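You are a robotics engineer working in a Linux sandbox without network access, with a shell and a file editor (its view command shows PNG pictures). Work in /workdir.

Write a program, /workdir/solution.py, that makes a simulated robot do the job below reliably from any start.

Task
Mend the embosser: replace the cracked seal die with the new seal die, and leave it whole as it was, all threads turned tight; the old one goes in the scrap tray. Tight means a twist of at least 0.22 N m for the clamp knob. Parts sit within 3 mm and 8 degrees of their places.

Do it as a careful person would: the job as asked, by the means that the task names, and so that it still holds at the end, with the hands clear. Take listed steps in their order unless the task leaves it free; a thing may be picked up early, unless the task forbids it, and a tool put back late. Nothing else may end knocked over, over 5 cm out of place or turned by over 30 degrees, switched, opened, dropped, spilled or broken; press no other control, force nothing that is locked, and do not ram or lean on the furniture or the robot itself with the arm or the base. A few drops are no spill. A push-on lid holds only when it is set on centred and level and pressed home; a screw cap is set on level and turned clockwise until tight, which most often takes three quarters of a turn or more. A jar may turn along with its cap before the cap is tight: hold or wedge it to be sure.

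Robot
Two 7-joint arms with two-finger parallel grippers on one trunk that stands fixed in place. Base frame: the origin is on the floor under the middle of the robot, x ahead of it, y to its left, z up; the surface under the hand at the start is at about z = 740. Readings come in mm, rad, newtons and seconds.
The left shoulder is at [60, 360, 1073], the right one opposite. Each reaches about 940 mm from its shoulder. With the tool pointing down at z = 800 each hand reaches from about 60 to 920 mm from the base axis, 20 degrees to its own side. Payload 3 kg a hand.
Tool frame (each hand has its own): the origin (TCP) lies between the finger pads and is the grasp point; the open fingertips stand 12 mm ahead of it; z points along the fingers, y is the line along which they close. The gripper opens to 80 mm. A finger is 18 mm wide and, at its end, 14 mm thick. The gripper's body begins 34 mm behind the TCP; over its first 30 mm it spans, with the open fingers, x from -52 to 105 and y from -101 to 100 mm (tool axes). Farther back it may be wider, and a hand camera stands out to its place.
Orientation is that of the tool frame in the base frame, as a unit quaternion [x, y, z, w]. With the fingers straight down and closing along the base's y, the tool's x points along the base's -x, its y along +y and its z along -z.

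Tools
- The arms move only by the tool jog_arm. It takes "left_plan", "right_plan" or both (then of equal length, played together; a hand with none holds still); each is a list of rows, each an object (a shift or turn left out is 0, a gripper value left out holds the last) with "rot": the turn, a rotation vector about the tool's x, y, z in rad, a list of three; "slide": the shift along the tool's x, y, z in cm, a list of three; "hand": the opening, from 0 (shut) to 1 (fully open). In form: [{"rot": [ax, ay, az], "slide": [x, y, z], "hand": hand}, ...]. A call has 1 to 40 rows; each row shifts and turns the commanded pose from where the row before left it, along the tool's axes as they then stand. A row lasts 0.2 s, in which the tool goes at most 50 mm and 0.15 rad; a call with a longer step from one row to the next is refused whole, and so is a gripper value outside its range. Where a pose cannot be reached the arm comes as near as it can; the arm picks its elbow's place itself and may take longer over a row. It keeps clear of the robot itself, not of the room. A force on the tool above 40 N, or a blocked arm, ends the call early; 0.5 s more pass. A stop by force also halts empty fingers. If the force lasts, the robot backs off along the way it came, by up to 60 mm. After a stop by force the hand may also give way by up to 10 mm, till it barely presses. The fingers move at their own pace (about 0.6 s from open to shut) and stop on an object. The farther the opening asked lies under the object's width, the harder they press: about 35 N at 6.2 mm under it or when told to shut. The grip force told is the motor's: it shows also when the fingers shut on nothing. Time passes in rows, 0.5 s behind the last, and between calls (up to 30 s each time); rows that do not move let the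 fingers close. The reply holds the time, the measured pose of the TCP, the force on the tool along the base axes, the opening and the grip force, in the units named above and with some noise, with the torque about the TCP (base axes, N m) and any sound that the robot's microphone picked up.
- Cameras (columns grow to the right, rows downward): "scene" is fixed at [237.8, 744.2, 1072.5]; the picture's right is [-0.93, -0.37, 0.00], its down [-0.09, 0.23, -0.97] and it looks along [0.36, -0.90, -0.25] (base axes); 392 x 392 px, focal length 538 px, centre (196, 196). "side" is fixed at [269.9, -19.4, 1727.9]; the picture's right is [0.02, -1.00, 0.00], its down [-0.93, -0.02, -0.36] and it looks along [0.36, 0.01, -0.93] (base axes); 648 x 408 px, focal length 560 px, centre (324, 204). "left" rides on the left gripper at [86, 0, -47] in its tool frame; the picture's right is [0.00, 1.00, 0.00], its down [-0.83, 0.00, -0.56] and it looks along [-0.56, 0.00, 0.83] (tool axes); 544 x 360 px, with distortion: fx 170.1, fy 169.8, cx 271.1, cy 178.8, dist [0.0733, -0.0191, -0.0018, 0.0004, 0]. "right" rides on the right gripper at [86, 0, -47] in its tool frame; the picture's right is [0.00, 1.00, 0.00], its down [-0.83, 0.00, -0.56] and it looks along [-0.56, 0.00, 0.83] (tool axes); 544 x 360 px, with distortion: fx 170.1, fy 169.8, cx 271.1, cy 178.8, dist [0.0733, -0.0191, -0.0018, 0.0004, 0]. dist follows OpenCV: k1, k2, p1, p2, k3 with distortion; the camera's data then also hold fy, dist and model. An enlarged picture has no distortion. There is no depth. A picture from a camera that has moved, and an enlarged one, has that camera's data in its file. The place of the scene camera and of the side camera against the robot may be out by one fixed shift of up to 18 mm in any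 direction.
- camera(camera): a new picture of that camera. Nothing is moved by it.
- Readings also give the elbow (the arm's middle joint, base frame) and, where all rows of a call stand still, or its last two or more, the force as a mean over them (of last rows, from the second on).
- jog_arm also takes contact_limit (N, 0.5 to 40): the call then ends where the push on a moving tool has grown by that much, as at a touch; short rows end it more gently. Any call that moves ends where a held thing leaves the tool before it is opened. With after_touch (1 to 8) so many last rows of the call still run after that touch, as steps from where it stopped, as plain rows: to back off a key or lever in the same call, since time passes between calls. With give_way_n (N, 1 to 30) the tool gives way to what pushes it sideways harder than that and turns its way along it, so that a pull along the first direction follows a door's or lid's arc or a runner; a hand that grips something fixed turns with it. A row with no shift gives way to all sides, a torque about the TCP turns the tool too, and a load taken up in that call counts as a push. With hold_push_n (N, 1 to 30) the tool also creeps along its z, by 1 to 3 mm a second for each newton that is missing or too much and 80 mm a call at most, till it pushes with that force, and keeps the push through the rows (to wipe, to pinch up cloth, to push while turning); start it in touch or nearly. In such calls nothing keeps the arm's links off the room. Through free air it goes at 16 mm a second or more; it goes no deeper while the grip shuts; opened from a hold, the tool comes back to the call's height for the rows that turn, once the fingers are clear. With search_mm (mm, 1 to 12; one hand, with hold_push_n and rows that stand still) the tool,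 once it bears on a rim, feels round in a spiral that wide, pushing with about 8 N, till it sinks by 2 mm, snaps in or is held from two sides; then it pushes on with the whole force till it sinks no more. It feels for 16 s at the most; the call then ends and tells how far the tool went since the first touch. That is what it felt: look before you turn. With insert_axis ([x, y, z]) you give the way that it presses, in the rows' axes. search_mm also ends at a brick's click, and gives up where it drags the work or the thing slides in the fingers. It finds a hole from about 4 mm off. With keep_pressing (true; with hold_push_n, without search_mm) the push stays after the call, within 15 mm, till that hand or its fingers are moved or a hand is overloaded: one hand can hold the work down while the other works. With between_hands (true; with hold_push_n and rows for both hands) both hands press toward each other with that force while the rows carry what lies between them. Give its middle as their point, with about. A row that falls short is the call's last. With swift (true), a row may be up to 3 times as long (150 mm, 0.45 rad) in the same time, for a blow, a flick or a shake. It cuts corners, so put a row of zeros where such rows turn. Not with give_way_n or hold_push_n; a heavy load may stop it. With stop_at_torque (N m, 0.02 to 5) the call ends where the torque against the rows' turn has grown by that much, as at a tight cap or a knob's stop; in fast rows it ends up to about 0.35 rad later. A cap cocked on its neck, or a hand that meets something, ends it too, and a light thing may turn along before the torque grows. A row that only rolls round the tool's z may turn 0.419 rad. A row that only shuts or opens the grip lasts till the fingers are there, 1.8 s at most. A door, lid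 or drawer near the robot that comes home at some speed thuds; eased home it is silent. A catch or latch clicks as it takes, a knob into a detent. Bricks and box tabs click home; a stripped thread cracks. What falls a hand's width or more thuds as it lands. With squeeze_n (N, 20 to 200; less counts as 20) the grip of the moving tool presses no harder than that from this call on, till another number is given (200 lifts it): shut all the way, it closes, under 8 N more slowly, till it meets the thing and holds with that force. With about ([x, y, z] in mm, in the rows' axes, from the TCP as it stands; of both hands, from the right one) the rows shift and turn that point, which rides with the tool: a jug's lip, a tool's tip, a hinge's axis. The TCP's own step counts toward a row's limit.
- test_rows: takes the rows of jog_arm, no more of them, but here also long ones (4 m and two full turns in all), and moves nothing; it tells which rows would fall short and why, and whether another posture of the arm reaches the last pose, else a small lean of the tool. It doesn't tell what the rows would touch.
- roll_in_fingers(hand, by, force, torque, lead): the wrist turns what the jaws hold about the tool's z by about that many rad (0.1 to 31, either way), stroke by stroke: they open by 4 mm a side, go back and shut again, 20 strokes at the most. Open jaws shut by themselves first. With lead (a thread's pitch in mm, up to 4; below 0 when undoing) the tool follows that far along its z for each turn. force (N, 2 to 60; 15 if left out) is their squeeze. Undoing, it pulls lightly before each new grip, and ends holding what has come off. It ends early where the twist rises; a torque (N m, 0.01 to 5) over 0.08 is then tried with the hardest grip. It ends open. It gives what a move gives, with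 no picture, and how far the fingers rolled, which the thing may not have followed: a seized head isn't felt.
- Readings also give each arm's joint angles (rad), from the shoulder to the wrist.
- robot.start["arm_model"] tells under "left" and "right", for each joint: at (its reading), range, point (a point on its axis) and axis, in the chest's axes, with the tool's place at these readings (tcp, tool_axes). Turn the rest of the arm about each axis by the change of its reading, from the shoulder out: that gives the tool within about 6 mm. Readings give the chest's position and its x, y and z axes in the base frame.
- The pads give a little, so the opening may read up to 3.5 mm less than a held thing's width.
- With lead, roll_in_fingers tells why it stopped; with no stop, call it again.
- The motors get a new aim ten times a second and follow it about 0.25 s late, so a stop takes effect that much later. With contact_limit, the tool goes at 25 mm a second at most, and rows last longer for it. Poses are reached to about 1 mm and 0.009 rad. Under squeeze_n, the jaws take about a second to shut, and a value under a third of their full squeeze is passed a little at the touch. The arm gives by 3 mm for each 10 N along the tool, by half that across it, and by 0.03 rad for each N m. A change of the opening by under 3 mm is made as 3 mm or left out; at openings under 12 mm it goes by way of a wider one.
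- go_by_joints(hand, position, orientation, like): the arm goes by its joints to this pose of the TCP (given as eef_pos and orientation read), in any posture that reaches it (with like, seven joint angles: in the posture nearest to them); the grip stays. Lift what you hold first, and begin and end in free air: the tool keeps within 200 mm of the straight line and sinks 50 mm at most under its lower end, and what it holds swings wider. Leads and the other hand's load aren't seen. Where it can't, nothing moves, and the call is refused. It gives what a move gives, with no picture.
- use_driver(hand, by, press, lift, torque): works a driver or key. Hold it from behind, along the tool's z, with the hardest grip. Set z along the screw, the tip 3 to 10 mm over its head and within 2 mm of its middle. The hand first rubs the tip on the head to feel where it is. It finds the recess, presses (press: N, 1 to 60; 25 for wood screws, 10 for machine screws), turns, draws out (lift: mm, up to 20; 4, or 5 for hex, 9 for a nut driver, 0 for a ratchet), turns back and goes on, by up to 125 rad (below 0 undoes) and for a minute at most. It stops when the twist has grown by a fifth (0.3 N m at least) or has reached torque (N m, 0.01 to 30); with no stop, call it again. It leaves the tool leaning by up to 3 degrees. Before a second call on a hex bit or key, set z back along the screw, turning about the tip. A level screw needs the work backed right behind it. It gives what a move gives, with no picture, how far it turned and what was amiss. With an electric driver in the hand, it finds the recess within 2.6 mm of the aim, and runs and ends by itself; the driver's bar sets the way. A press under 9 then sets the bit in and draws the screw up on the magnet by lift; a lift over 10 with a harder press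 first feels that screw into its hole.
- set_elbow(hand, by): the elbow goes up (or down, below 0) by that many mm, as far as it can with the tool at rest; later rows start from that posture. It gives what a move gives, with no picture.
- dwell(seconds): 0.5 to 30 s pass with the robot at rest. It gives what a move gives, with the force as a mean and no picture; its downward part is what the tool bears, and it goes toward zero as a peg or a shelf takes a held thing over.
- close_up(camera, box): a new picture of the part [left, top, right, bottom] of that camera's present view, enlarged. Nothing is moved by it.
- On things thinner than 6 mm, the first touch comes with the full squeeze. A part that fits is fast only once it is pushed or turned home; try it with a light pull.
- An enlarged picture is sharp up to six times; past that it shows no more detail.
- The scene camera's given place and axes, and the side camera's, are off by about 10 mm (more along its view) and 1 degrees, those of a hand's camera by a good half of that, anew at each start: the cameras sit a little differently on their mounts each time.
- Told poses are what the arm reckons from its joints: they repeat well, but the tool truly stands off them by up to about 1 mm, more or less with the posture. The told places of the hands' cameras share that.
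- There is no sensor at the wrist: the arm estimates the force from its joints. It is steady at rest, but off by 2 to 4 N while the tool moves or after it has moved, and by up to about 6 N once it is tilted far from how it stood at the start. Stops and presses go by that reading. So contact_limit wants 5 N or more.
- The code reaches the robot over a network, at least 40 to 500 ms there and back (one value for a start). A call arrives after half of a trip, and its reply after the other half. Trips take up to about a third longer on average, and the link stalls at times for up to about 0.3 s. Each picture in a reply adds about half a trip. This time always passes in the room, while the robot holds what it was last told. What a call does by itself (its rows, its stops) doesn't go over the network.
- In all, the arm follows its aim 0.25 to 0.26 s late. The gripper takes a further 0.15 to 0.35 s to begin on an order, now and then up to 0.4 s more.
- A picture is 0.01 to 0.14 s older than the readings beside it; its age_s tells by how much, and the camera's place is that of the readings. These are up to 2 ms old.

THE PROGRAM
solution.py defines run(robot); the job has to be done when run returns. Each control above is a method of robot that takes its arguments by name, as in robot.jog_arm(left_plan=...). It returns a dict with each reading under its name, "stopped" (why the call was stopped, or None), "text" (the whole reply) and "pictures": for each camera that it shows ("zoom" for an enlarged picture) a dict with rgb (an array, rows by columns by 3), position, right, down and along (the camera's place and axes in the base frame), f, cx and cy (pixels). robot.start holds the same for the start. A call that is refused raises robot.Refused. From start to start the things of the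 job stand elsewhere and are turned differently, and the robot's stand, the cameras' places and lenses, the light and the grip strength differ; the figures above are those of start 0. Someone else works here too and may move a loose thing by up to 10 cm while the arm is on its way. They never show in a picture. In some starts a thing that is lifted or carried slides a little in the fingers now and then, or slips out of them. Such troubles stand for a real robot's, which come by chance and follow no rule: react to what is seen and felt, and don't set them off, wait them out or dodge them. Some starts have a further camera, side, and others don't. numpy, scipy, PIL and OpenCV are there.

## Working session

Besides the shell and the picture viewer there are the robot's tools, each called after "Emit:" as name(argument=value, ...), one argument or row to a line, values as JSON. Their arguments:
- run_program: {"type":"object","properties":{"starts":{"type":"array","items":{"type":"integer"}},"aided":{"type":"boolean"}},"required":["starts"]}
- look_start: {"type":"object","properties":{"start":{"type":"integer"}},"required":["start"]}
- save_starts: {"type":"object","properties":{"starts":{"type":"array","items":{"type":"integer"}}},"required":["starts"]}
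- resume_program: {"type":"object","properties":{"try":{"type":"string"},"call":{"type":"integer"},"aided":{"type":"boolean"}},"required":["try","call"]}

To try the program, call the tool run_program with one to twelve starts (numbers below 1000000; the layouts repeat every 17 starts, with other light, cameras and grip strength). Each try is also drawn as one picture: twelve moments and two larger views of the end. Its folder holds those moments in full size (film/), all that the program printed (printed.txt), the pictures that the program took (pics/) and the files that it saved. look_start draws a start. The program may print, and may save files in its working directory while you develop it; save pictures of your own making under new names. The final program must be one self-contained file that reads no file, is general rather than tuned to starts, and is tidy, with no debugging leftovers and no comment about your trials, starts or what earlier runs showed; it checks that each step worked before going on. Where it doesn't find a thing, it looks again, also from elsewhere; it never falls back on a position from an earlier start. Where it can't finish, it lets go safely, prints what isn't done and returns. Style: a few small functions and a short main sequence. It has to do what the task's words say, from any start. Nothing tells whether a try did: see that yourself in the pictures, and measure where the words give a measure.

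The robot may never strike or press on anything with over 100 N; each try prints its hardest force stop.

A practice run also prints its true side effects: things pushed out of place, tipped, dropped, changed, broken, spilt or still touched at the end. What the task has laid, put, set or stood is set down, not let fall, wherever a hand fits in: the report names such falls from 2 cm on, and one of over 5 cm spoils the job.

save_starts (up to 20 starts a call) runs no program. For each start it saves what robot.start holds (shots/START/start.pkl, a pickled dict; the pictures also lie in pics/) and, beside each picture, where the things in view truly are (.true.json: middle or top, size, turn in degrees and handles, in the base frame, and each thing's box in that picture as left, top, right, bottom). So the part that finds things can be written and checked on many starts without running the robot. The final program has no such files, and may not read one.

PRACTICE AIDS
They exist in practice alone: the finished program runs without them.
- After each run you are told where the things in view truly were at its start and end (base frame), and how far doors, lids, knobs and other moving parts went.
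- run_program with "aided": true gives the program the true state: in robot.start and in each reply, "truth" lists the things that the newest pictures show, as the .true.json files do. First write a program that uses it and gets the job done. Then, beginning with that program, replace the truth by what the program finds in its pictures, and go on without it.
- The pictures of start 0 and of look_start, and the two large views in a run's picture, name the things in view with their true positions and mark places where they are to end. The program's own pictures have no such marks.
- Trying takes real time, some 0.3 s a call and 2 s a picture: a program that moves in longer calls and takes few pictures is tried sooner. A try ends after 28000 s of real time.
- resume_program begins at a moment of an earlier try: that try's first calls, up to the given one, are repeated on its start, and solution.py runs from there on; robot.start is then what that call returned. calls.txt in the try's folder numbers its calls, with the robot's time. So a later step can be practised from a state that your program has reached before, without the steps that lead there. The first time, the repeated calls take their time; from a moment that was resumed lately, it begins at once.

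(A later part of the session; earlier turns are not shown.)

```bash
            if examine(cell, name, guesses) if name in cell.fallen else measure(
                    cell, name, turns(8) if "die" in name else (-0.15, 0, 0.15)):
                return
    raise Mishap(f"the {name} could not be measured")


def inspect_load(cell):
    """Measure how the held thing now sits in the fingers."""
    name, pose = cell.held.name, cell.tool() @ cell.held.inside
    guesses = [raised(pose, z) @ frame(yaw=yaw)
               for z, yaw in product((0, -3.5, 3.5), (0, -0.15, 0.15) if "die" in name else (0,))]
    seen, found = best_fit([cell.look(apply(pose, RIMS[name]))], SHAPES[name], guesses, [2, 2, 2, 0.015, 0.015, 0.1])
    if seen > 0.5:
        cell.held = cell.held._replace(inside=inv(cell.tool()) @ found)


def seated(cell, name):
    """Look whether a part of the embosser sits in its place."""
    pose = cell.pose(name)
    guesses = [pose @ frame(z=z, yaw=yaw) for z, yaw in product((0, 5), (0, -0.26, 0.26) if name == "knob" else (0,))]
    seen, found = best_fit([cell.look(cell.points(name), cell.solids(without=name))], SHAPES[name], guesses, NEARBY)
    distance, angle = apart(pose, found)
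    return seen > 0.45 and (distance < 5 if name == "knob" else distance < 3 and angle < 0.14)


def in_tray(cell, name):
    """Look whether the thing lies in the tray."""
    for thing in (name, "tray"):
        if not measure(cell, thing):
            locate(cell, thing)
    inside = apply(inv(cell.loose["tray"]), cell.points(name))
    return (abs(inside[:, :2]) < RIMS["tray"][:, :2].max(0)).all() and inside[:, 2].min() < 9


# ---------------------------------------------------------------- planning

@cache
def grasps(name):
    """(cost, grip, tool pose in the thing's frame) for all slants at which the open gripper clears the thing."""
    found = []
    for rank, grip in enumerate(GRIPS[name]):
        for yaw, tilt in product(grip.yaws, turns(48)):
            grasp = frame(*grip.centre, yaw, tilt) @ frame(z=grip.back) @ DOWN
            if gap(grasp, gripper(grip.width + 10), RIMS[name]) > 0.5:
                found.append((2 * rank + (1.5 * abs(wrap(2 * yaw)) if "die" in name else 0), grip, grasp))
    return found


def effort(hand, pose, grip, points, floor):
    """The cost of having the fingers at this pose, over this floor: the arm's strain and the want of room."""
    boxes = gripper(grip.width + 10)
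    if pose[2, 2] > -0.55 or bottom(pose, boxes) < floor + 1 or strain(hand, pose) == np.inf:
        return np.inf
    room = gap(pose, boxes, points[points[:, 2] > bottom(pose, boxes) + 2])
    return strain(hand, pose) + (max(0, 25 - room) / 4 if room > 3 else np.inf)


def plan(cell, name, goals, hands, fitting):
    """The cheapest (hand, grip, tool pose on the thing, goal) that takes the thing to one of the goals, or None."""
    points = cell.obstacles(without=name)
    if cell.held:
        picks = [(0, cell.hand, cell.held.grip, inv(cell.held.inside))]
    else:
        pose, floor = cell.pose(name), cell.points(name)[:, 2].min()
        picks = [(cost + effort(hand, pose @ grasp, grip, points, floor) + 0.5 * (hand != cell.hand) + cell.whim(),
                  hand, grip, grasp) for hand, (cost, grip, grasp) in product(hands, grasps(name))]
    if fitting:
        picks = [pick for pick in picks if pick[2] is GRIPS[name][0] and lean(pick[3]) > np.pi - 0.08]
    goals = [(cost, goal, apply(goal, RIMS[name])[:, 2].min()) for cost, goal in sorted(goals, key=lambda goal: goal[0])]
    least, best = np.inf, None
    for pick_cost, hand, grip, grasp in sorted(picks, key=lambda pick: pick[0]):
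        for goal_cost, goal, floor in goals:
            if pick_cost + goal_cost >= least:
                break
            cost = pick_cost + goal_cost + effort(hand, goal @ grasp, grip, points, floor)
            if cost < least:
                least, best = cost, (hand, grip, grasp, goal)
    return best


def resting_places(cell, name):
    """Roomy places on the table, with costs that favour those within both hands' easy reach, and standing upright."""
    points, places = cell.obstacles(without=name)[::2, :2], []
    now = cell.tool() @ cell.held.inside if cell.held else cell.pose(name)
    for place in MAP[::3, ::3][cell.bare[::3, ::3]]:
        reach = np.array([norm((place - shoulder(hand))[:2]) for hand in SIDE])
        room = norm(points - place[:2], axis=1).min() - RIMS[name][:, 0].max()
        if room > 35 and place[0] > 420 and reach.min() > 440 and reach.max() < 900:
            places.append((norm((place - now[:3, 3])[:2]) / 200 + max(0, 75 - room) / 10 + cell.whim()
                           + np.maximum(0, abs(reach - 630) - 110).sum() / 30, frame(*place[:2], 0, heading(cell.base))))
    rests = [(30 * rank + 20 * abs(tilt) + abs(wrap(yaw)), standing(name, frame(yaw=yaw, tilt=tilt) @ attitude))
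             for (rank, attitude), tilt, yaw in product(RESTS[name], (0, -0.26, 0.26), turns(8))]
    return [(cost + extra, place @ rest) for (cost, place), (extra, rest)
            in product(sorted(places, key=lambda place: place[0])[:40], rests)]


def targets(cell, name, where):
    if where == "table":
        return resting_places(cell, name)
    if where == "tray":
        return [(np.hypot(x, y) / 12, cell.loose["tray"] @ frame(x, y, 4, yaw))
                for x, y, yaw in product((-14, 0, 14), (-24, -12, 0, 12, 24), turns(12))]
    if name == "knob":
        return [(0, cell.base @ HOME[name] @ frame(z=THREAD_LENGTH, yaw=yaw)) for yaw in turns(16)]
    return [(0, cell.base @ HOME[name])]


def route(cell, name, where, hands):
    """Plan to take the thing there in one go or, failing that, to a better place or attitude on the table."""
    for place in (where, "table"):
        best = plan(cell, name, targets(cell, name, place), hands, place == "embosser" or name in cell.fitted)
        if best:
            return place, *best
    raise Mishap(f"the {name} cannot be reached")


# ---------------------------------------------------------------- handling

def pick(cell, name, where):
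    if name in cell.fallen:
        locate(cell, name)
    hand = route(cell, name, where, SIDE)[1]
    examined = name in cell.loose and hand == cell.hand and lean(cell.loose[name]) > 0.1
    use(cell, hand)
    if hand not in cell.bases:
        calibrate(cell)
    if where == "tray":
        locate(cell, "tray")
    if name in cell.loose and not examined:
        locate(cell, name)
    _, _, grip, grasp, _ = route(cell, name, where, [hand])
    cell.grip(grip.width + 11)
    cell.travel(cell.pose(name) @ grasp @ frame(z=-60 if name == "head" else -35))
    if name in cell.loose and not measure(cell, name):
        raise Mishap(f"the {name} has been moved")
    pose = cell.pose(name)
    cell.move(pose @ grasp @ frame(z=-22), 15)
    if cell.feel(pose @ grasp, 7) > 3:
        raise Mishap(f"the fingers met something over the {name}")
    if name == "knob" and name in cell.fitted:
        unscrew(cell)
        pose = cell.tool() @ inv(grasp)
    cell.grip(0)
    if abs(cell.opening() - grip.width) > 4:
        raise Mishap(f"the fingers did not close on the {name}")
    cell.held = Hold(name, grip, inv(cell.tool()) @ pose)
    cell.fitted.discard(name)
    cell.loose.pop(name, None)
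    on_post = name == "head" and norm((pose - cell.base)[:2, 3]) < 10
    cell.move(raised(cell.tool(), cell.base[2, 3] + 115 - pose[2, 3] if on_post else 20), 6)


def unscrew(cell):
    for force in (30, 30, 30, 30, 45, 60, 60):
        reply = cell.call("roll_in_fingers", hand=cell.hand, by=-31, lead=-THREAD_PITCH, force=force)
        if "come off" in (reply["stopped"] or ""):
            return
    raise Mishap("the knob did not come off")


def tighten(cell, knob):
    """Centre the open fingers on the knob and turn it down till the wrist feels the torque."""
    grip, drawn_in = GRIPS["knob"][0], 0.0
    cell.move(frame(*apply(knob, np.array(grip.centre)) + [0, 0, grip.back], heading(cell.tool())) @ DOWN, 3)
    for _ in range(4):
        reply = cell.call("roll_in_fingers", hand=cell.hand, by=31, lead=THREAD_PITCH, force=15, torque=TIGHT_TORQUE)
        drawn_in += reply["fingers rolled"] / (2 * np.pi) * THREAD_PITCH
        if "rose to the torque" in (reply["stopped"] or ""):
            if drawn_in < THREAD_LENGTH - 1.5:
                raise Mishap("the knob jammed before it was down")
            return
    raise Mishap("the knob did not get tight")


def sink(cell, name, goal):
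    """Lower the held part into its fit, feeling for the opening where it lands on a rim."""
    for _ in range(4):
        if cell.feel(raised(cell.tool(), goal[2, 3] - 3 - cell.tool()[2, 3]), 5) < 5.5:
            return
        cell.jog([{}] * 5, hold_push_n={"head": 2, "knob": 5}.get(name, 8), search_mm=3)
    raise Mishap(f"the {name} did not go into its place")


def put(cell, name, where):
    """Set the held thing down and look at it; True if it is now where it was meant to go."""
    place, _, grip, grasp, goal = route(cell, name, where, [cell.hand])
    rim = {"head": 64, "knob": 7}.get(name, 6) if place == "embosser" else 24 if place == "tray" else 0
    cell.travel(raised(goal @ grasp, rim + 20))
    if place == "tray":
        before = cell.loose["tray"]
        if not measure(cell, "tray") or apart(before, cell.loose["tray"])[0] > 6:
            locate(cell, "tray")
            raise Mishap("the tray has been moved")
    inspect_load(cell)
    tool = goal @ inv(cell.held.inside)
    cell.move(raised(tool, rim + 6), 8)
    if place == "embosser":
        sink(cell, name, tool)
    elif cell.feel(raised(tool, -0.5), 6) > 6:
        cell.bare &= norm(MAP[..., :2] - goal[:2, 3], axis=2) > 25
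        raise Mishap(f"the {name} met something on the way down")
    pose, cell.held = cell.tool() @ cell.held.inside, None
    if place == "embosser":
        cell.fitted.add(name)
    else:
        cell.loose[name] = frame(*(pose - goal)[:2, 3]) @ goal
    cell.grip(grip.width + 11)
    if place == "embosser" and name == "knob":
        tighten(cell, pose)
    cell.move(raised(cell.tool(), 60), 15)
    if lean(goal) > 0.1 or lean(cell.tool()) < np.pi - 0.5:
        cell.fallen.add(name)
        return False
    if not {"embosser": seated, "tray": in_tray, "table": measure}[place](cell, name):
        raise Mishap(f"the {name} is not where it was put")
    return place == where


def bring(cell, name, where):
    """Take a part to the table, the tray or its place in the embosser, by way of the table where need be."""
    cell.setbacks, troubled = 0, False
    for _ in range(TRIES):
        try:
            if troubled and not cell.held:
                cell.grip(max(cell.opening(), GRIPS[name][0].width + 11))
                cell.rise(160)
            regrip = cell.held and cell.setbacks % 2 == 0
            if not cell.held:
                pick(cell, name, where)
            troubled = False
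            if put(cell, name, "table" if regrip else where) and (where == "table" or not regrip):
                return
        except Mishap as mishap:
            print("Trying again:", mishap)
            cell.setbacks, troubled = cell.setbacks + 1, True
    raise Failure(f"the {name} could not be brought to the {where}")


def withdraw(cell):
    """Set down what is still held and take the hand clear."""
    with suppress(Mishap, Failure):
        if cell.held:
            put(cell, cell.held.name, "table")
    with suppress(Mishap):
        if cell.held:
            cell.feel(raised(cell.tool(), TABLE_Z + 13 - cell.tool()[2, 3]), 6)
            width, cell.held = cell.held.grip.width, None
            cell.grip(width + 11)
        cell.stand_back()


STEPS = [("knob", "table"), ("head", "table"), ("old die", "tray"),
         ("new die", "embosser"), ("head", "embosser"), ("knob", "embosser")]


def run(robot):
    cell, steps = Cell(robot), list(STEPS)
    try:
        survey(cell, ["base", "tray", "new die"])
        while steps:
            bring(cell, *steps[0])
            steps.pop(0)
        print("The embosser is mended.")
    except (Mishap, Failure) as trouble:
        print(f"Stopped: {trouble}. Not done:", ", ".join(f"{name} to the {where}" for name, where in steps))
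    withdraw(cell)
E
bash dev/build.sh clean; cat dev/t_survey.py dev/t_plan.py; python3 - <<'E'
import json
print(open('/workdir/runs/021_start11/printed.txt').read()[:200])
import sys; sys.path.insert(0,'/workdir/dev')
from ld import *
S,_=load('21_11'); s=S[max(S)]; print(s['truth'])
E
```

```text
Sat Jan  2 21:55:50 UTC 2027
import pickle, json, time, sys
exec(open('dev/a_geom.py').read()+open('dev/b_vision.py').read())
ASM=SHAPES['base']+sum([placed(SHAPES[n],HOME[n]) for n in('old die','head','knob')],[])
for s in range(17):
    st=pickle.load(open(f'shots/{s}/start.pkl','rb'))
    T={t['name']:t for h in ('left','right','side') for t in json.load(open(f'shots/{s}/pics/000_{h}.true.json'))['things'] if 'centre' in t}
    line=''
    for h in ('left','right'):
        v=View(st['pictures'][h],np.zeros(6)); t0=time.time()
        for n,shape,col,rests,tn in (('base',ASM,RED,turns(24),'embosser head'),('die',SHAPES['new die'],BRASS,turns(12),'seal die'),('tray',SHAPES['tray'],GREY,turns(24)[:12],'scrap tray')):
            sc,p=recognise(v,shape,col,[frame(yaw=a) for a in rests],lambda p:300<p[0]<1000 and abs(p[1])<600)
            line+=' %s %.2f '%(n,sc)+('%4d %4d %4d'%(*(p[:2,3]-T[tn]['centre'][:2]),np.degrees(wrap(heading(p)-np.radians(T[tn]['yaw']+90)))) if p is not None else ' '*14)
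        line+=' %.1fs |'%(time.time()-t0)
    print('%2d'%s,line)
# offline planner test with a kinematic stand-in for the robot
import pickle,sys,time,json,glob
sys.path.insert(0,'dev')
import clean as C
from clean import *
TN={'base':'embosser head','new die':'seal die','tray':'scrap tray'}
for st in map(int,sys.argv[1:] or range(17)):
    class R: start=pickle.load(open(f'shots/{st}/start.pkl','rb'))
    T={}
    for f in glob.glob(f'shots/{st}/pics/*.true.json'):
        j=json.load(open(f)); j=j['things'] if isinstance(j,dict) else j
        for t in j:
            if 'centre' in t: T[t['name']]=t
    c=Cell(R())
    def call(control,**a):
        assert control=='camera'
        return {'pictures':R.start['pictures']}
    c.call=call; survey(c,['base','tray','new die'])
    P={n:frame(*T[t]['centre'][:2],740,np.radians(T[t]['yaw']+90)) for n,t in TN.items()}
    c.base=P.pop('base'); c.loose=P
    out=[]; t0=time.time()
    try:
      for name,where in STEPS:
        for k in range(4):
            place,hand,grasp,goal=route(c,name,where,SIDE); c.hand=hand
            pts=c.obstacles(without=name); w=GRIPS[name].width+10
            out.append('%s>%s %s(%d,%d)[%.0f/%.0f]%s'%(name[0],place[:2],hand[0].upper(),*goal[:2,3],effort(hand,c.pose(name)@grasp,w,pts),effort(hand,goal@grasp,w,pts),' TILT' if grasp[2,2]>-.99 else ''))
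            c.fitted.discard(name); c.loose.pop(name,None)
            if place=='embosser': c.fitted.add(name)
            else: c.loose[name]=goal
            if place==where: break
    except Mishap as m: out.append('!!'+str(m))
    print(st,np.round(c.base[:2,3]),' '.join(out),'%.0fs'%(time.time()-t0))
Trying again: the head slipped out of the fingers
Trying again: the head could not be measured
Trying again: the head could not be measured
Trying again: the arm stopped short of its goal
Trying again
{'seal die': {'name': 'seal die', 'centre': [751.0, 44.0, 748.0], 'size': [42.0, 37.0, 16.0], 'yaw': -135.0, 'tilt': 0, 'foot_top_z': [740.0, 756.0], 'n': 285}, 'embosser head': {'name': 'embosser head', 'centre': [521.0, -227.0, 760.0], 'size': [36.0, 116.0, 52.0], 'yaw': -34.0, 'tilt': 93, 'foot_top_z': [740.0, 780.0], 'n': 285}, 'clamp knob': {'name': 'clamp knob', 'centre': [588.0, 20.0, 752.0], 'size': [38.0, 38.0, 24.0], 'yaw': 90.0, 'tilt': 0, 'foot_top_z': [740.0, 764.0], 'n': 285}, 'cracked seal die': {'name': 'cracked seal die', 'centre': [693.0, -100.0, 768.0], 'size': [42.0, 37.0, 16.0], 'yaw': -90.0, 'tilt': 0, 'foot_top_z': [760.0, 776.0], 'n': 285}, 'embosser plunger': {'name': 'embosser plunger', 'centre': [543.0, -193.0, 760.0], 'handles': [[512.0, -160.0, 757.0]], 'moves': 'slides', 'axis': [0.7, -0.72, 0.05], 'now': -0.0, 'shut_open': [0.0, 4.0], 'n': 285}, 'scrap tray': {'name': 'scrap tray', 'centre': [725.0, 180.0, 754.0], 'size': [130.0, 100.0, 28.0], 'yaw': -90.0, 'tilt': 0, 'foot_top_z': [740.0, 768.0], 'n': 285}, 'leaflet': {'name': 'leaflet', 'centre': [1065.0, -48.0, 873.0], 'size': [420.0, 193.0, 265.0], 'yaw': -98.0, 'tilt': 0, 'foot_top_z': [740.0, 1005.0], 'n': 42}}
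```

```bash
cd /workdir; ls; ls dev dev/v1; wc -l dev/*.py; cat dev/build.sh; cat dev/a_geom.py
```

```text
__pycache__
dev
pics
runs
shots
solution.py
start0
dev:
a_geom.py
b_vision.py
build.sh
c_move.py
clean.py
col.py
d_task.py
dims.py
dims2.py
e1.py
e2.py
e3.py
e4.py
e5.py
e6.py
e7.py
e8.py
feat.py
ld.py
lg.sh
lib0.py
mont.py
t_hand.py
t_ov.py
t_plan.py
t_survey.py
t_tone.py
v1
z_dev.py

dev/v1:
a_geom.py
b_vision.py
c_move.py
d_task.py
z_dev.py
   191 dev/a_geom.py
   186 dev/b_vision.py
   210 dev/c_move.py
   997 dev/clean.py
    21 dev/col.py
   410 dev/d_task.py
    86 dev/dims.py
    88 dev/dims2.py
    14 dev/e1.py
    14 dev/e2.py
    26 dev/e3.py
    20 dev/e4.py
    28 dev/e5.py
    11 dev/e6.py
    23 dev/e7.py
    15 dev/e8.py
    16 dev/feat.py
    38 dev/ld.py
    52 dev/lib0.py
    14 dev/mont.py
    26 dev/t_hand.py
     8 dev/t_ov.py
    33 dev/t_plan.py
    14 dev/t_survey.py
    20 dev/t_tone.py
    76 dev/z_dev.py
  2637 total
cd /workdir; cat dev/a_geom.py dev/b_vision.py dev/c_move.py dev/d_task.py > dev/clean.py
if [ "$1" = clean ]; then cp dev/clean.py solution.py; else cat dev/clean.py dev/z_dev.py > solution.py; fi
python3 -m py_compile solution.py; date
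"""Mend the embosser: knob off, head off, cracked die to the tray, new die in, head on, knob tight.

Things are found with the hand cameras by fitting their outlines. Lengths are in mm, angles in rad,
and poses are 4 x 4 matrices in the base frame.
"""
from collections import namedtuple
from contextlib import suppress
from functools import cache
from itertools import product

import cv2
import numpy as np
from numpy.linalg import inv, norm
from scipy.ndimage import map_coordinates
from scipy.spatial import ConvexHull
from scipy.spatial.transform import Rotation

TABLE_Z = 740.0
SIDE = {"left": 1, "right": -1}
DOWN = np.diag([-1.0, 1.0, -1.0, 1.0])
QUARTER = np.pi / 2
THREAD_PITCH, THREAD_LENGTH, TIGHT_TORQUE = 1.25, 7.0, 0.35
TRIES = 12


class Mishap(Exception):
    """A step did not work; it may be tried again."""


class Failure(Exception):
    """A step cannot be done."""


# ---------------------------------------------------------------- poses

def rigid(shift, turn):
    pose = np.eye(4)
    pose[:3, :3], pose[:3, 3] = turn.as_matrix(), shift
    return pose


def frame(x=0.0, y=0.0, z=0.0, yaw=0.0, tilt=0.0, roll=0.0):
    return rigid([x, y, z], Rotation.from_euler("ZYX", [yaw, tilt, roll]))


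def screw(six):
    return rigid(six[:3], Rotation.from_rotvec(six[3:]))


def apply(pose, points):
    return points @ pose[:3, :3].T + pose[:3, 3]


def raised(pose, by):
    pose = pose.copy()
    pose[2, 3] += by
    return pose


def wrap(angle):
    return (angle + np.pi) % (2 * np.pi) - np.pi


def heading(pose):
    return np.arctan2(-pose[0, 1], pose[1, 1])


def lean(pose):
    """The angle between the pose's z axis and straight up."""
    return np.arccos(np.clip(pose[2, 2], -1, 1))


def apart(a, b):
    """Distance and angle between two poses."""
    return norm(a[:3, 3] - b[:3, 3]), Rotation.from_matrix(a[:3, :3].T @ b[:3, :3]).magnitude()


def turns(count):
    return np.arange(count) * 2 * np.pi / count


# ---------------------------------------------------------------- shapes: lists of (corners of a convex solid, colour)

TABLE, RED, BRASS, BRONZE, BLACK, GREY, STEEL, FACE = range(8)


def disc(radius, x=0.0, y=0.0, corners=24):
    angles = turns(corners) + np.pi / corners
    return np.c_[x + radius * np.cos(angles), y + radius * np.sin(angles)]


def oblong(half_x, half_y, x=0.0, cut=0.0):
    return np.array([[x + i * (half_x - a), j * (half_y - cut + a)] for i, j, a in product((-1, 1), (-1, 1), (0, cut))])


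def prism(outline, *heights):
    return np.vstack([np.c_[outline, np.full(len(outline), z)] for z in heights])


def chamfered(outline, height, by):
    inner = outline - by * np.sign(outline - outline.mean(0))
    return np.r_[prism(outline, by, height - by), prism(inner, 0, height)]


def placed(shape, pose):
    return [(apply(pose, corners), colour) for corners, colour in shape]


def corners_of(shape):
    return np.vstack([corners for corners, _ in shape])


def middle(points):
    return (points.min(0) + points.max(0)) / 2


def along(polygon, sides, step):
    """Evenly spaced points on a closed polygon whose sides have these lengths, and the side of each."""
    way = np.r_[0, np.cumsum(sides)]
    steps = np.arange(step / 2, way[-1], step)
    points = [np.interp(steps, way, np.r_[axis, axis[0]]) for axis in polygon.T]
    return np.array(points).T, np.searchsorted(way, steps) - 1


def rims(shape):
    """Points along the level edges of an upright shape."""
    points = []
    for corners, _ in shape:
        for z in np.unique(corners[:, 2]):
            level = corners[corners[:, 2] == z]
            level = level[ConvexHull(level[:, :2]).vertices]
            points.append(along(level, norm(np.roll(level, -1, 0) - level, axis=1), 8)[0])
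    return np.vstack(points)


def hovering(points, solids):
    """How far the lowest of the points is above the table or the solids under it."""
    floor = np.full(len(points), TABLE_Z)
    for corners, _ in solids:
        sides = ConvexHull(corners[:, :2]).equations
        over = (points[:, :2] @ sides[:, :2].T + sides[:, 2] < 0).all(1)
        floor[over] = np.maximum(floor[over], corners[:, 2].max())
    return (points[:, 2] - floor).min()


DIE, DIE_HEIGHT, ENGRAVED_RING = np.maximum(disc(20.7, corners=48), [-15.8, -np.inf]), 15.2, 14.3
DOME = np.vstack([prism(disc(17.9 * np.cos(a), -40), 71.8 + 9.2 * np.sin(a)) for a in np.linspace(-1.4, 1.4, 11)])
# The first solid of each shape is the one that is looked for in a wide view.
SHAPES = {
    "base": [(chamfered(oblong(76.8, 41.4, -2.6, 2.4), 19.6, 2.4), RED),
             (prism(oblong(11.8, 63.7), 0, 3.7), RED),
             (prism(disc(5.3, 0, 54), 6.9), STEEL), (prism(disc(5.3, 0, -54), 6.9), STEEL),
             (prism(disc(28.7, -40), 25.3), STEEL),
             (prism(disc(22.6, 40), 20, 40), RED),
             (prism(oblong(8.05, 8.05, 40), 40, 64, 85.5), STEEL), (prism(disc(4.1, 40), 87, 103), STEEL)],
    "head": [(DOME, BLACK),
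             (prism(disc(20.1, -40), 0, 9), BRASS),
             (prism(oblong(24, 13.6), 22.2, 47.1), RED),
             (chamfered(oblong(17.6, 17.6, 40, 1.8), 49.2, 1.8), RED),
             (prism(oblong(8.05, 8.05, 40), 49.3), BLACK),
             (prism(disc(17.6, -40), 17.7, 51), RED)],
    "knob": [(np.r_[prism(disc(18.7, corners=8), 8.2, 22), prism(disc(17.5, corners=8), 7, 23.3)], BLACK),
             (prism(disc(12.4, corners=8), 0, 7), BLACK)],
    "old die": [(prism(DIE, 5.2, DIE_HEIGHT), BRONZE), (prism(DIE, 0, 5.2), BRONZE)],
    "new die": [(prism(DIE, 5.2, DIE_HEIGHT - 0.1), BRASS), (prism(DIE, 0, 5.2), BRASS), (prism(DIE, DIE_HEIGHT), FACE)],
    "tray": [(prism(oblong(50.1, 65.1, cut=6.5), 0, 26.6), GREY)],
}
RIMS = {name: rims(shape) for name, shape in SHAPES.items()}
HOME = {"old die": frame(-40, 0, 20), "new die": frame(-40, 0, 20), "head": frame(0, 0, 40),
        "knob": frame(40, 0, 90, np.pi / 8)}

# The ways in which a part can lie, as (quarter turns from upright, attitude).
UPRIGHT, ON_EDGE, UPSIDE_DOWN = (0, frame()), (1, frame(tilt=-QUARTER)), (2, frame(tilt=np.pi))
RESTS = {"old die": [UPRIGHT, ON_EDGE], "new die": [UPRIGHT, ON_EDGE, UPSIDE_DOWN],
         "knob": [UPRIGHT, ON_EDGE, (1, frame(tilt=QUARTER)), UPSIDE_DOWN],
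         "head": [UPRIGHT, (1, frame(roll=QUARTER)), (1, frame(roll=-QUARTER)), (2, frame(tilt=np.pi - 0.35))]}

# The fingers close on a centre, with the TCP that far back from it. A part's first grip is the one for fitting it.
Grip = namedtuple("Grip", "width centre back yaws")
DIE_GRIPS = [Grip(41, (0, 0, 7.6), 11.4, [yaw for yaw in turns(24) if abs(np.cos(yaw)) > 0.7]),
             Grip(41, (0, 0, 7.6), 13.5, [0, np.pi]), Grip(36.5, (2.5, 0, 7.6), 11.4, [-QUARTER, QUARTER])]
GRIPS = {"old die": DIE_GRIPS, "new die": DIE_GRIPS,
         "knob": [Grip(35, (0, 0, 15.5), 3.5, turns(8)), Grip(35, (0, 0, 15.5), 13, turns(8))],
         "head": [Grip(28, (6, 0, 35), 7, [np.pi]), Grip(28, (6, 0, 35), 9, [0]),
                  Grip(36, (-40, 0, 72), 3, [-QUARTER, QUARTER]), Grip(40, (-40, 0, 4), 6, [-QUARTER, QUARTER])]}


def standing(name, attitude, z=TABLE_Z):
    """The pose that has the thing's middle over the origin and its lowest point at this height."""
    points = apply(attitude, RIMS[name])
    return frame(*-middle(points)[:2], z - points[:, 2].min()) @ attitude
```

```bash
cd /workdir; cat dev/b_vision.py
```

```text
# ---------------------------------------------------------------- seeing

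# For each colour: the mix of tones that drops across its edge.
EDGE_WEIGHTS = np.array([[0, 0, 0], [1, 0, 0], [0, 1, 0], [0, 1, 0], [0, 0, -0.6], [1.2, -1.2, 0], [-1, 0, 0], [0, 0, 0.6]])
# How well a drawn colour (row) agrees with a seen one (column).
ALIKE = np.float32([[1, 0, 0, 0, 0.4, 0], [0, 1, 0, 0.5, 0, 0], [0, 0, 1, 0.3, 0, 0], [0, 0.3, 0, 1, 0.5, 0],
                    [0, 0, 0, 0, 1, 0.5], [0, 0, 0, 0, 0.7, 1], [0, 0, 0, 0, 0.7, 1], [0, 0, 1, 0.3, 0, 0]])


class View:
    """A hand camera's picture as tones (red, yellow, light), its geometry, and the screen of other solids in it."""

    def __init__(self, picture, mount, screen=()):
        rgb, f, self.screen = picture["rgb"], picture["f"], list(screen)
        self.f, self.centre, self.mount = f, np.array([picture["cx"], picture["cy"]]) - 0.5, mount
        self.told = rigid(picture["position"], Rotation.from_matrix(
            np.array([picture["right"], picture["down"], picture["along"]]).T))
        if "dist" in picture:
            lens = np.array([[f, 0, picture["cx"]], [0, picture["fy"], picture["cy"]], [0, 0, 1]])
            plain = np.array([[f, 0, picture["cx"]], [0, f, picture["cy"]], [0, 0, 1]])
            maps = cv2.initUndistortRectifyMap(lens, np.array(picture["dist"], float), None, plain,
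                                               rgb.shape[1::-1], cv2.CV_32FC1)
            rgb = cv2.remap(rgb, *maps, cv2.INTER_LINEAR, borderMode=cv2.BORDER_REPLICATE)
        r, g, b = np.moveaxis(cv2.GaussianBlur(rgb.astype(np.float32), (0, 0), 1.0) + 8, 2, 0)
        self.tones = np.log([r / g, g / b, r + g + b])
        self.size = np.array(rgb.shape[1::-1])

    def camera(self):
        return self.told @ screw(self.mount)

    def depth(self, points):
        return apply(inv(self.camera()), points)[..., 2]

    def pixels(self, points):
        seen = apply(inv(self.camera()), points)
        return seen[..., :2] / np.maximum(seen[..., 2:], 5) * self.f + self.centre

    def ground(self, pixel, z):
        """The point at height z that is seen at this pixel."""
        camera = self.camera()
        ray = camera[:3, :3] @ np.r_[(pixel - self.centre) / self.f, 1]
        return camera[:3, 3] + ray * (z - camera[2, 3]) / min(ray[2], -1e-3)

    def sample(self, pixels):
        return np.array([map_coordinates(tone, pixels.T[::-1], order=1, mode="nearest").T for tone in self.tones])

    def colours(self):
        """Each pixel's colour, judged against the green table; for wide pictures."""
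        green = self.tones[1] - self.tones[0]
        table = (green > 0.15) & (green < 0.55) & (self.tones[0] < 0.03)
        red, yellow, light = self.tones - np.median(self.tones[:, table], axis=1)[:, None, None]
        return np.select([(yellow > 0.22) & (yellow > red + 0.05), (yellow > 0.15) & (red > 0.25), red > 0.42,
                          light < -0.6, red - yellow > 0.16], [BRASS, BRONZE, RED, BLACK, GREY], TABLE)


def paint(view, shape, corner=(0, 0), size=None):
    """Draw the solids from the lowest up: an image of their indices, with -1 for the background."""
    canvas = np.full((view.size if size is None else size)[::-1], -1, np.int16)
    for index in np.argsort([corners[:, 2].max() for corners, _ in shape], kind="stable"):
        hull = cv2.convexHull(np.round((view.pixels(shape[index][0]) - corner) * 16).astype(np.int32))
        cv2.fillConvexPoly(canvas, hull, int(index), shift=4)
    return canvas


def match(view, agreement, shape, window):
    """Slide the drawn shape, with a band of background round it, over the window: best agreement and pixel shift."""
    pixels = view.pixels(corners_of(shape))
    band = int(np.clip(np.ptp(pixels, axis=0).min() / 6, 3, 10))
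    corner = np.floor(pixels.min(0)).astype(int) - band - 1
    size = np.ceil(pixels.max(0)).astype(int) + band + 2 - corner
    if size.max() > 500:
        return 0.0, np.zeros(2)
    drawn = np.array([colour for _, colour in shape] + [TABLE])[paint(view, shape, corner, size)]
    body = drawn != TABLE
    rim = cv2.dilate(body.astype(np.uint8), cv2.getStructuringElement(cv2.MORPH_ELLIPSE, (2 * band + 1,) * 2)) > body
    weight = 0.6 * body / max(body.sum(), 1) + 0.4 * rim / max(rim.sum(), 1)
    shift = np.float32([[1, 0, window - corner[0]], [0, 1, window - corner[1]]])
    score = sum(cv2.matchTemplate(cv2.warpAffine(agreement[colour], shift, tuple(size + 2 * window)),
                                  np.float32(weight * (drawn == colour)), cv2.TM_CCORR) for colour in np.unique(drawn))
    _, best, _, where = cv2.minMaxLoc(score)
    return best, np.array(where) - window


def recognise(view, shape, rests, allowed):
    """Try the shape in each resting pose on each new blob of its first colour: (agreement, pose), the best first."""
    colours, (anchor, colour), found = view.colours(), shape[0], []
    known = np.array([solid[1] for solid in view.screen] + [TABLE])[paint(view, view.screen)]
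    agreement = ALIKE[:, colours]
    agreement[TABLE, known != TABLE] = 1
    _, _, stats, centres = cv2.connectedComponentsWithStats(np.uint8((colours == colour) & (known != colour)))
    for (stat, pixel), rest in product([blob for blob in zip(stats[1:], centres[1:]) if blob[0][4] > 15], rests):
        centre = apply(rest, middle(anchor))
        place = view.ground(pixel, centre[2])
        pose = frame(*(place - centre)) @ rest
        full = np.prod(np.ptp(anchor[:, :2], axis=0) * view.f / view.depth(place))
        if 0.15 * full < stat[4] < 5 * full and allowed(pose):
            for window in (int(stat[2:4].max() / 3) + 3, 3):
                score, shift = match(view, agreement, placed(shape, pose), window)
                place = view.ground(view.pixels(place) + shift, place[2])
                pose = frame(*(place - centre)) @ rest
            found.append((score, pose))
    return sorted(found, key=lambda guess: -guess[0])


def outline(view, shape):
    """Points where the shape's solids meet another colour in the view, with outward normals and colours."""
    solids = shape + view.screen
    canvas, found = paint(view, solids), []
    colours = np.array([colour for _, colour in solids] + [TABLE])
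    tops = np.array([corners[:, 2].max() for corners, _ in solids] + [-np.inf])
    for index, (corners, colour) in enumerate(shape):
        hull = corners[cv2.convexHull(np.float32(view.pixels(corners)), returnPoints=False)[:, 0]]
        sides = view.pixels(np.roll(hull, -1, 0)) - view.pixels(hull)
        points, side = along(hull, norm(sides, axis=1), 5)
        normals = sides[side, ::-1] * [1, -1]
        normals /= norm(normals, axis=1, keepdims=True)
        pixels = view.pixels(points)
        inner, outer = (canvas[tuple(np.clip(np.round(pixels + d * normals), 0, view.size - 1).astype(int).T[::-1])]
                        for d in (-3, 3))
        keep = ((pixels > 6) & (pixels < view.size - 7)).all(1) & (inner == index)
        keep &= (colours[outer] != colour) & (tops[outer] <= tops[index])
        kinds = np.where((colour == FACE) & (colours[outer] != BRASS), BRASS, colour)
        found.append((points[keep], normals[keep], kinds[keep]))
    return [np.concatenate(column) for column in zip(*found)]


def edges(view, shape, reach):
    """For each outline point the strongest edge of its colour within reach: points, normals, pixels, seen."""
    points, normals, colours = outline(view, shape)
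    span = np.ceil(reach * view.f / view.depth(corners_of(shape).mean(0)).clip(40)) + 2
    across = np.arange(-span, span + 0.1, 0.5)
    lines = view.pixels(points)[:, None] + across[:, None] * normals[:, None]
    profile = np.einsum("cnk,nc->nk", view.sample(lines), EDGE_WEIGHTS[colours])
    drop = (profile[:, :-4] - profile[:, 4:]) * (1 - 0.5 * (across[2:-2] / span) ** 2)
    best = drop.argmax(1)
    return points, normals, lines[np.arange(len(points)), best + 2], drop.max(1) > 0.06


def fit(views, shape, pose, spread, reaches=(6, 5, 4, 3, 2, 1.5, 1.2), mount=None):
    """Pull the shape's outline onto the edges: the share of the outline that is then seen, and the pose.

    spread tells how freely the shape may shift and turn along the base's axes. With mount, the views'
    camera mount is corrected as well.
    """
    spread = np.r_[spread, [] if mount is None else [3, 3, 5, 0.01, 0.01, 0.01]]
    pivot = frame(*apply(pose, middle(corners_of(shape))))

    def moved(x):
        if mount is not None:
            mount[:] = (x * spread)[6:]
        return pivot @ screw((x * spread)[:6]) @ inv(pivot) @ pose

    def misses(x):
        now = moved(x)
        return np.concatenate([((view.pixels(apply(now, points)) - pixels) * normals).sum(1)[seen]
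                               * view.depth(now[:3, 3]).clip(60) / view.f
                               for view, points, normals, pixels, seen in marks])

    x = np.zeros(len(spread))
    for reach in reaches:
        now, marks = moved(x), []
        for view in views:
            points, *rest = edges(view, placed(shape, now), reach)
            marks.append((view, apply(inv(now), points), *rest))
        miss = misses(x)
        slopes = np.array([misses(x + 1e-3 * step) - miss for step in np.eye(len(x))]).T * 1e3
        step = np.zeros_like(x)
        for _ in range(6):
            weighted = slopes.T / (1 + ((miss + slopes @ step) * 4 / reach) ** 2)
            step = -np.linalg.solve(weighted @ slopes + np.eye(len(x)), weighted @ miss + x)
        x = x + step
    return np.sum(abs(misses(x)) < 0.8) / max(sum(len(mark[1]) for mark in marks), 40), moved(x)


def best_fit(views, shape, guesses, *options):
    return max((fit(views, shape, guess, *options) for guess in guesses), key=lambda found: found[0])


def engraving(views, die):
    """How clearly the seal's dark ring shows on the top of a die at this pose: over 0 if it does, 0 if out of view."""
    rings = apply(die, np.array([prism(disc(ENGRAVED_RING + off), DIE_HEIGHT) for off in np.arange(-2, 2.1, 0.25)]))
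    sights = [(view, apply(inv(die), view.camera()[:3, 3])) for view in views]
    lights = [view.sample(view.pixels(rings))[2] for view, eye in sights if eye[2] > 0.35 * norm(eye)]
    return max((np.median(np.median(light, axis=0) - light.min(0)) - 0.07 for light in lights), default=0)
```

```bash
cd /workdir; cat dev/c_move.py
```

```text
# ---------------------------------------------------------------- moving

MAP_X, MAP_Y = np.meshgrid(np.arange(200, 1100, 10.0), np.arange(-700, 700, 10.0), indexing="ij")
MAP = np.dstack([MAP_X, MAP_Y, np.full_like(MAP_X, TABLE_Z)])
Hold = namedtuple("Hold", "name grip inside")


def shoulder(hand):
    return np.array([60.0, 360.0 * SIDE[hand], 1073.0])


def twist(hand, pose):
    """How far the last wrist joint would stand from the middle of its range."""
    x, y, _ = pose[:3, 3] - shoulder(hand)
    return wrap(heading(pose) - np.arctan2(y, x) + 0.865 * SIDE[hand])


def strain(hand, pose):
    """0 for an easy pose, more for a slanted one or near the arm's limits, infinite beyond them."""
    back = shoulder(hand) - pose[:3, 3] + 207 * pose[:3, 2]
    depth = back @ pose[:3, 2]
    stretch = np.hypot(depth, norm(back - depth * pose[:3, 2]) - 88)
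    slant = np.pi - lean(pose)
    turned = abs(twist(hand, pose)) + slant
    if not 380 < stretch < 714 or turned > 2.72:
        return np.inf
    return max(0, stretch - 670) / 12 + max(0, turned - 2.2) * 3 + 6 * slant


def gripper(opening):
    """Boxes (low corner, high corner) round the fingers, body, wrist and camera, in the tool frame."""
    return np.array([[[-10, -opening / 2 - 15, -8], [10, -opening / 2, 12]],
                     [[-10, opening / 2, -8], [10, opening / 2 + 15, 12]],
                     [[-11, -opening / 2 - 27, -34], [11, -opening / 2, -8]],
                     [[-11, opening / 2, -34], [11, opening / 2 + 27, -8]],
                     [[-22, -103, -60], [22, 103, -34]],
                     [[-31, -105, -108], [31, 105, -60]],
                     [[-53, -18, -108], [108, 18, -42]],
                     [[-45, -105, -165], [45, 105, -108]],
                     [[-110, -110, -330], [110, 110, -165]]])


def bottom(pose, boxes):
    """The height of the lowest corner of the boxes that ride with this pose."""
    return pose[2, 3] + (boxes * pose[2, :3]).min(1).sum(1).min()


def gap(pose, boxes, points):
    """The least distance from the points to the boxes that ride with this pose."""
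    local = apply(inv(pose), points[norm(points[:, :2] - (pose[:2, 3] - 170 * pose[:2, 2]), axis=1) < 260])[:, None]
    outside = np.maximum(0, np.maximum(boxes[:, 0] - local, local - boxes[:, 1]))
    return np.sqrt((outside ** 2).sum(2).min(initial=1e4))


def between(hand, start, goal, step):
    """Poses along the straight way, turning the way round that the wrist allows."""
    turn = wrap(heading(goal) - heading(start))
    turn -= 2 * np.pi * np.round((turn - twist(hand, goal) + twist(hand, start)) / (2 * np.pi))
    tip = Rotation.from_matrix((inv(start) @ frame(yaw=-turn) @ goal)[:3, :3]).as_rotvec()
    shift = goal[:3, 3] - start[:3, 3]
    count = int(max(norm(shift) / step, (abs(turn) + norm(tip)) / 0.14)) + 1
    return [rigid(start[:3, 3] + t * shift, Rotation.from_rotvec([0, 0, t * turn])
                  * Rotation.from_matrix(start[:3, :3]) * Rotation.from_rotvec(t * tip))
            for t in np.linspace(0, 1, count + 1)]


class Cell:
    """The robot, with one hand at work at a time, and what it has learnt about the table."""

    def __init__(self, robot):
        self.robot, self.readings = robot, dict(robot.start)
        self.hand, self.held = None, None
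        self.mounts = {hand: np.zeros(6) for hand in SIDE}
        self.base, self.bases = None, {}
        self.fitted, self.loose, self.fallen = {"old die", "head", "knob"}, {}, set()
        self.bare = np.zeros(MAP_X.shape, bool)
        self.setbacks, self.chance = 0, np.random.default_rng(0)

    def call(self, control, **arguments):
        try:
            reply = getattr(self.robot, control)(**arguments)
        except self.robot.Refused as refusal:
            raise Mishap(f"the robot refused a call: {refusal}") from refusal
        self.readings.update(reply)
        if self.held and (self.opening() < self.held.grip.width - 7 or "left the tool" in (reply.get("stopped") or "")):
            name, pose, self.held = self.held.name, self.tool() @ self.held.inside, None
            self.loose[name] = raised(pose, -max(0, hovering(apply(pose, RIMS[name]), self.solids())))
            self.fallen.add(name)
            raise Mishap(f"the {name} slipped out of the fingers")
        return reply

    def jog(self, rows, **options):
        return self.call("jog_arm", **{self.hand + "_plan": rows}, **options)

    def tool(self):
        return rigid(self.readings[self.hand + "_eef_pos"], Rotation.from_quat(self.readings[self.hand + "_orientation"]))

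    def opening(self):
        return self.readings[self.hand + "_opening"]

    def whim(self):
        """A random cost after setbacks, so that a failed choice is not simply repeated."""
        return self.chance.random() * min(max(self.setbacks - 1, 0), 3)

    def pose(self, name):
        if name == "base":
            return self.base
        return self.base @ HOME[name] if name in self.fitted else self.loose[name]

    def points(self, name):
        return apply(self.pose(name), RIMS[name])

    def known(self, without=None):
        names = list(self.loose) + (["base", *sorted(self.fitted)] if self.base is not None else [])
        return [name for name in names if name != without]

    def solids(self, without=None):
        """The solids of the known things but for the tray, which hides and bears little."""
        return [solid for name in self.known(without) if name != "tray" for solid in placed(SHAPES[name], self.pose(name))]

    def assembly(self):
        return SHAPES["base"] + [solid for name in sorted(self.fitted) for solid in placed(SHAPES[name], HOME[name])]

    def obstacles(self, without=None):
        """Points on the known things, and on a steep slope that rises over all that was never seen as bare table."""
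        height = np.minimum(21 * cv2.distanceTransform(np.uint8(~self.bare), cv2.DIST_L2, 3), 300)
        slope = (height > 25) & (height < 300)
        return np.vstack([MAP[slope] + height[slope, None] * [0, 0, 1], *map(self.points, self.known(without))])

    def follow(self, goal, step, **options):
        """Send the rows of the straight way to the goal; True where a force ended them."""
        path = between(self.hand, self.tool(), goal, step)
        steps = [inv(a) @ b for a, b in zip(path, path[1:])]
        rows = [{"slide": (s[:3, 3] / 10).tolist(), "rot": Rotation.from_matrix(s[:3, :3]).as_rotvec().tolist()}
                for s in steps]
        return any("force" in (self.jog(rows[first:first + 40], **options)["stopped"] or "")
                   for first in range(0, len(rows), 40))

    def move(self, goal, step=40):
        """Go straight to the goal through free air."""
        for _ in range(2):
            if self.follow(goal, step):
                raise Mishap("the arm met something on its way")
            distance, angle = apart(self.tool(), goal)
            if distance < 6 and angle < 0.08:
                return
            self.call("set_elbow", hand=self.hand, by=300)
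        raise Mishap("the arm stopped short of its goal")

    def feel(self, goal, force):
        """Go slowly toward the goal till something is touched: how far above the goal that was."""
        self.follow(goal, 3, contact_limit=force)
        return self.tool()[2, 3] - goal[2, 3]

    def rise(self, height):
        """Go straight up to this height over the table, or as near as the arm comes."""
        if self.tool()[2, 3] < TABLE_Z + height - 5:
            self.follow(raised(self.tool(), TABLE_Z + height - self.tool()[2, 3]), 20)

    def travel(self, goal):
        """Go up, across at the lowest height that clears everything, and down."""
        start, boxes, points = self.tool(), gripper(self.opening()), self.obstacles()
        stops = [goal]
        if self.held:
            load = apply(self.held.inside, RIMS[self.held.name])
            boxes = np.r_[boxes, [[load.min(0), load.max(0)]]]
        if apart(start, goal)[1] > 0.1 or norm((start - goal)[:2, 3]) > 5:
            for z in np.arange(TABLE_Z + 70, TABLE_Z + 400, 10):
                ends = [raised(pose, max(0, z - pose[2, 3])) for pose in (start, goal)]
                if all(min(bottom(pose, boxes) - TABLE_Z, gap(pose, boxes, points)) > 14
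                       for pose in between(self.hand, *ends, 10)):
                    break
            stops = [end for end, own in zip(ends, (start, goal)) if end[2, 3] > own[2, 3] + 1] + stops
        for stop in stops:
            self.move(stop, 25 if self.held else 40)

    def grip(self, opening):
        self.jog([{"hand": min(opening / 80, 1.0)}])

    def stand_back(self):
        self.rise(230)
        self.move(frame(560, 500 * SIDE[self.hand], TABLE_Z + 240) @ DOWN)

    def look(self, points=None, screen=()):
        """A wide view, whose bare table goes on the map, or an enlarged view of these points."""
        mount = self.mounts[self.hand]
        fingers = [(np.array(list(product(*box.T))), BLACK) for box in gripper(self.opening())[:4]]
        screen = placed(fingers, self.tool()) + list(screen)
        if points is None:
            view = View(self.call("camera", camera=self.hand)["pictures"][self.hand], mount, screen)
            table = cv2.erode(np.uint8(view.colours() == TABLE), np.ones((3, 3)), borderValue=0)
            table[int(0.8 * len(table)):] = 0
            self.bare |= cv2.remap(table, np.float32(view.pixels(MAP)), None, cv2.INTER_NEAREST) > 0
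            return view
        wide = self.wide_view()
        pixels = wide.pixels(points)
        half = np.clip((np.ptp(pixels, axis=0) / wide.size).max() * 0.5 + 0.04, 0.12, 0.5) * wide.size
        centre = np.clip(middle(pixels), half, wide.size - half)
        box = np.round(np.r_[centre - half, centre + half]).astype(int).tolist()
        return View(self.call("close_up", camera=self.hand, box=box)["pictures"]["zoom"], mount, screen)

    def wide_view(self):
        """The geometry of the hand's camera as it now stands, without a new picture."""
        start = self.robot.start
        view = View(start["pictures"][self.hand], self.mounts[self.hand])
        first = rigid(start[self.hand + "_eef_pos"], Rotation.from_quat(start[self.hand + "_orientation"]))
        view.told = self.tool() @ inv(first) @ view.told
        return view
```

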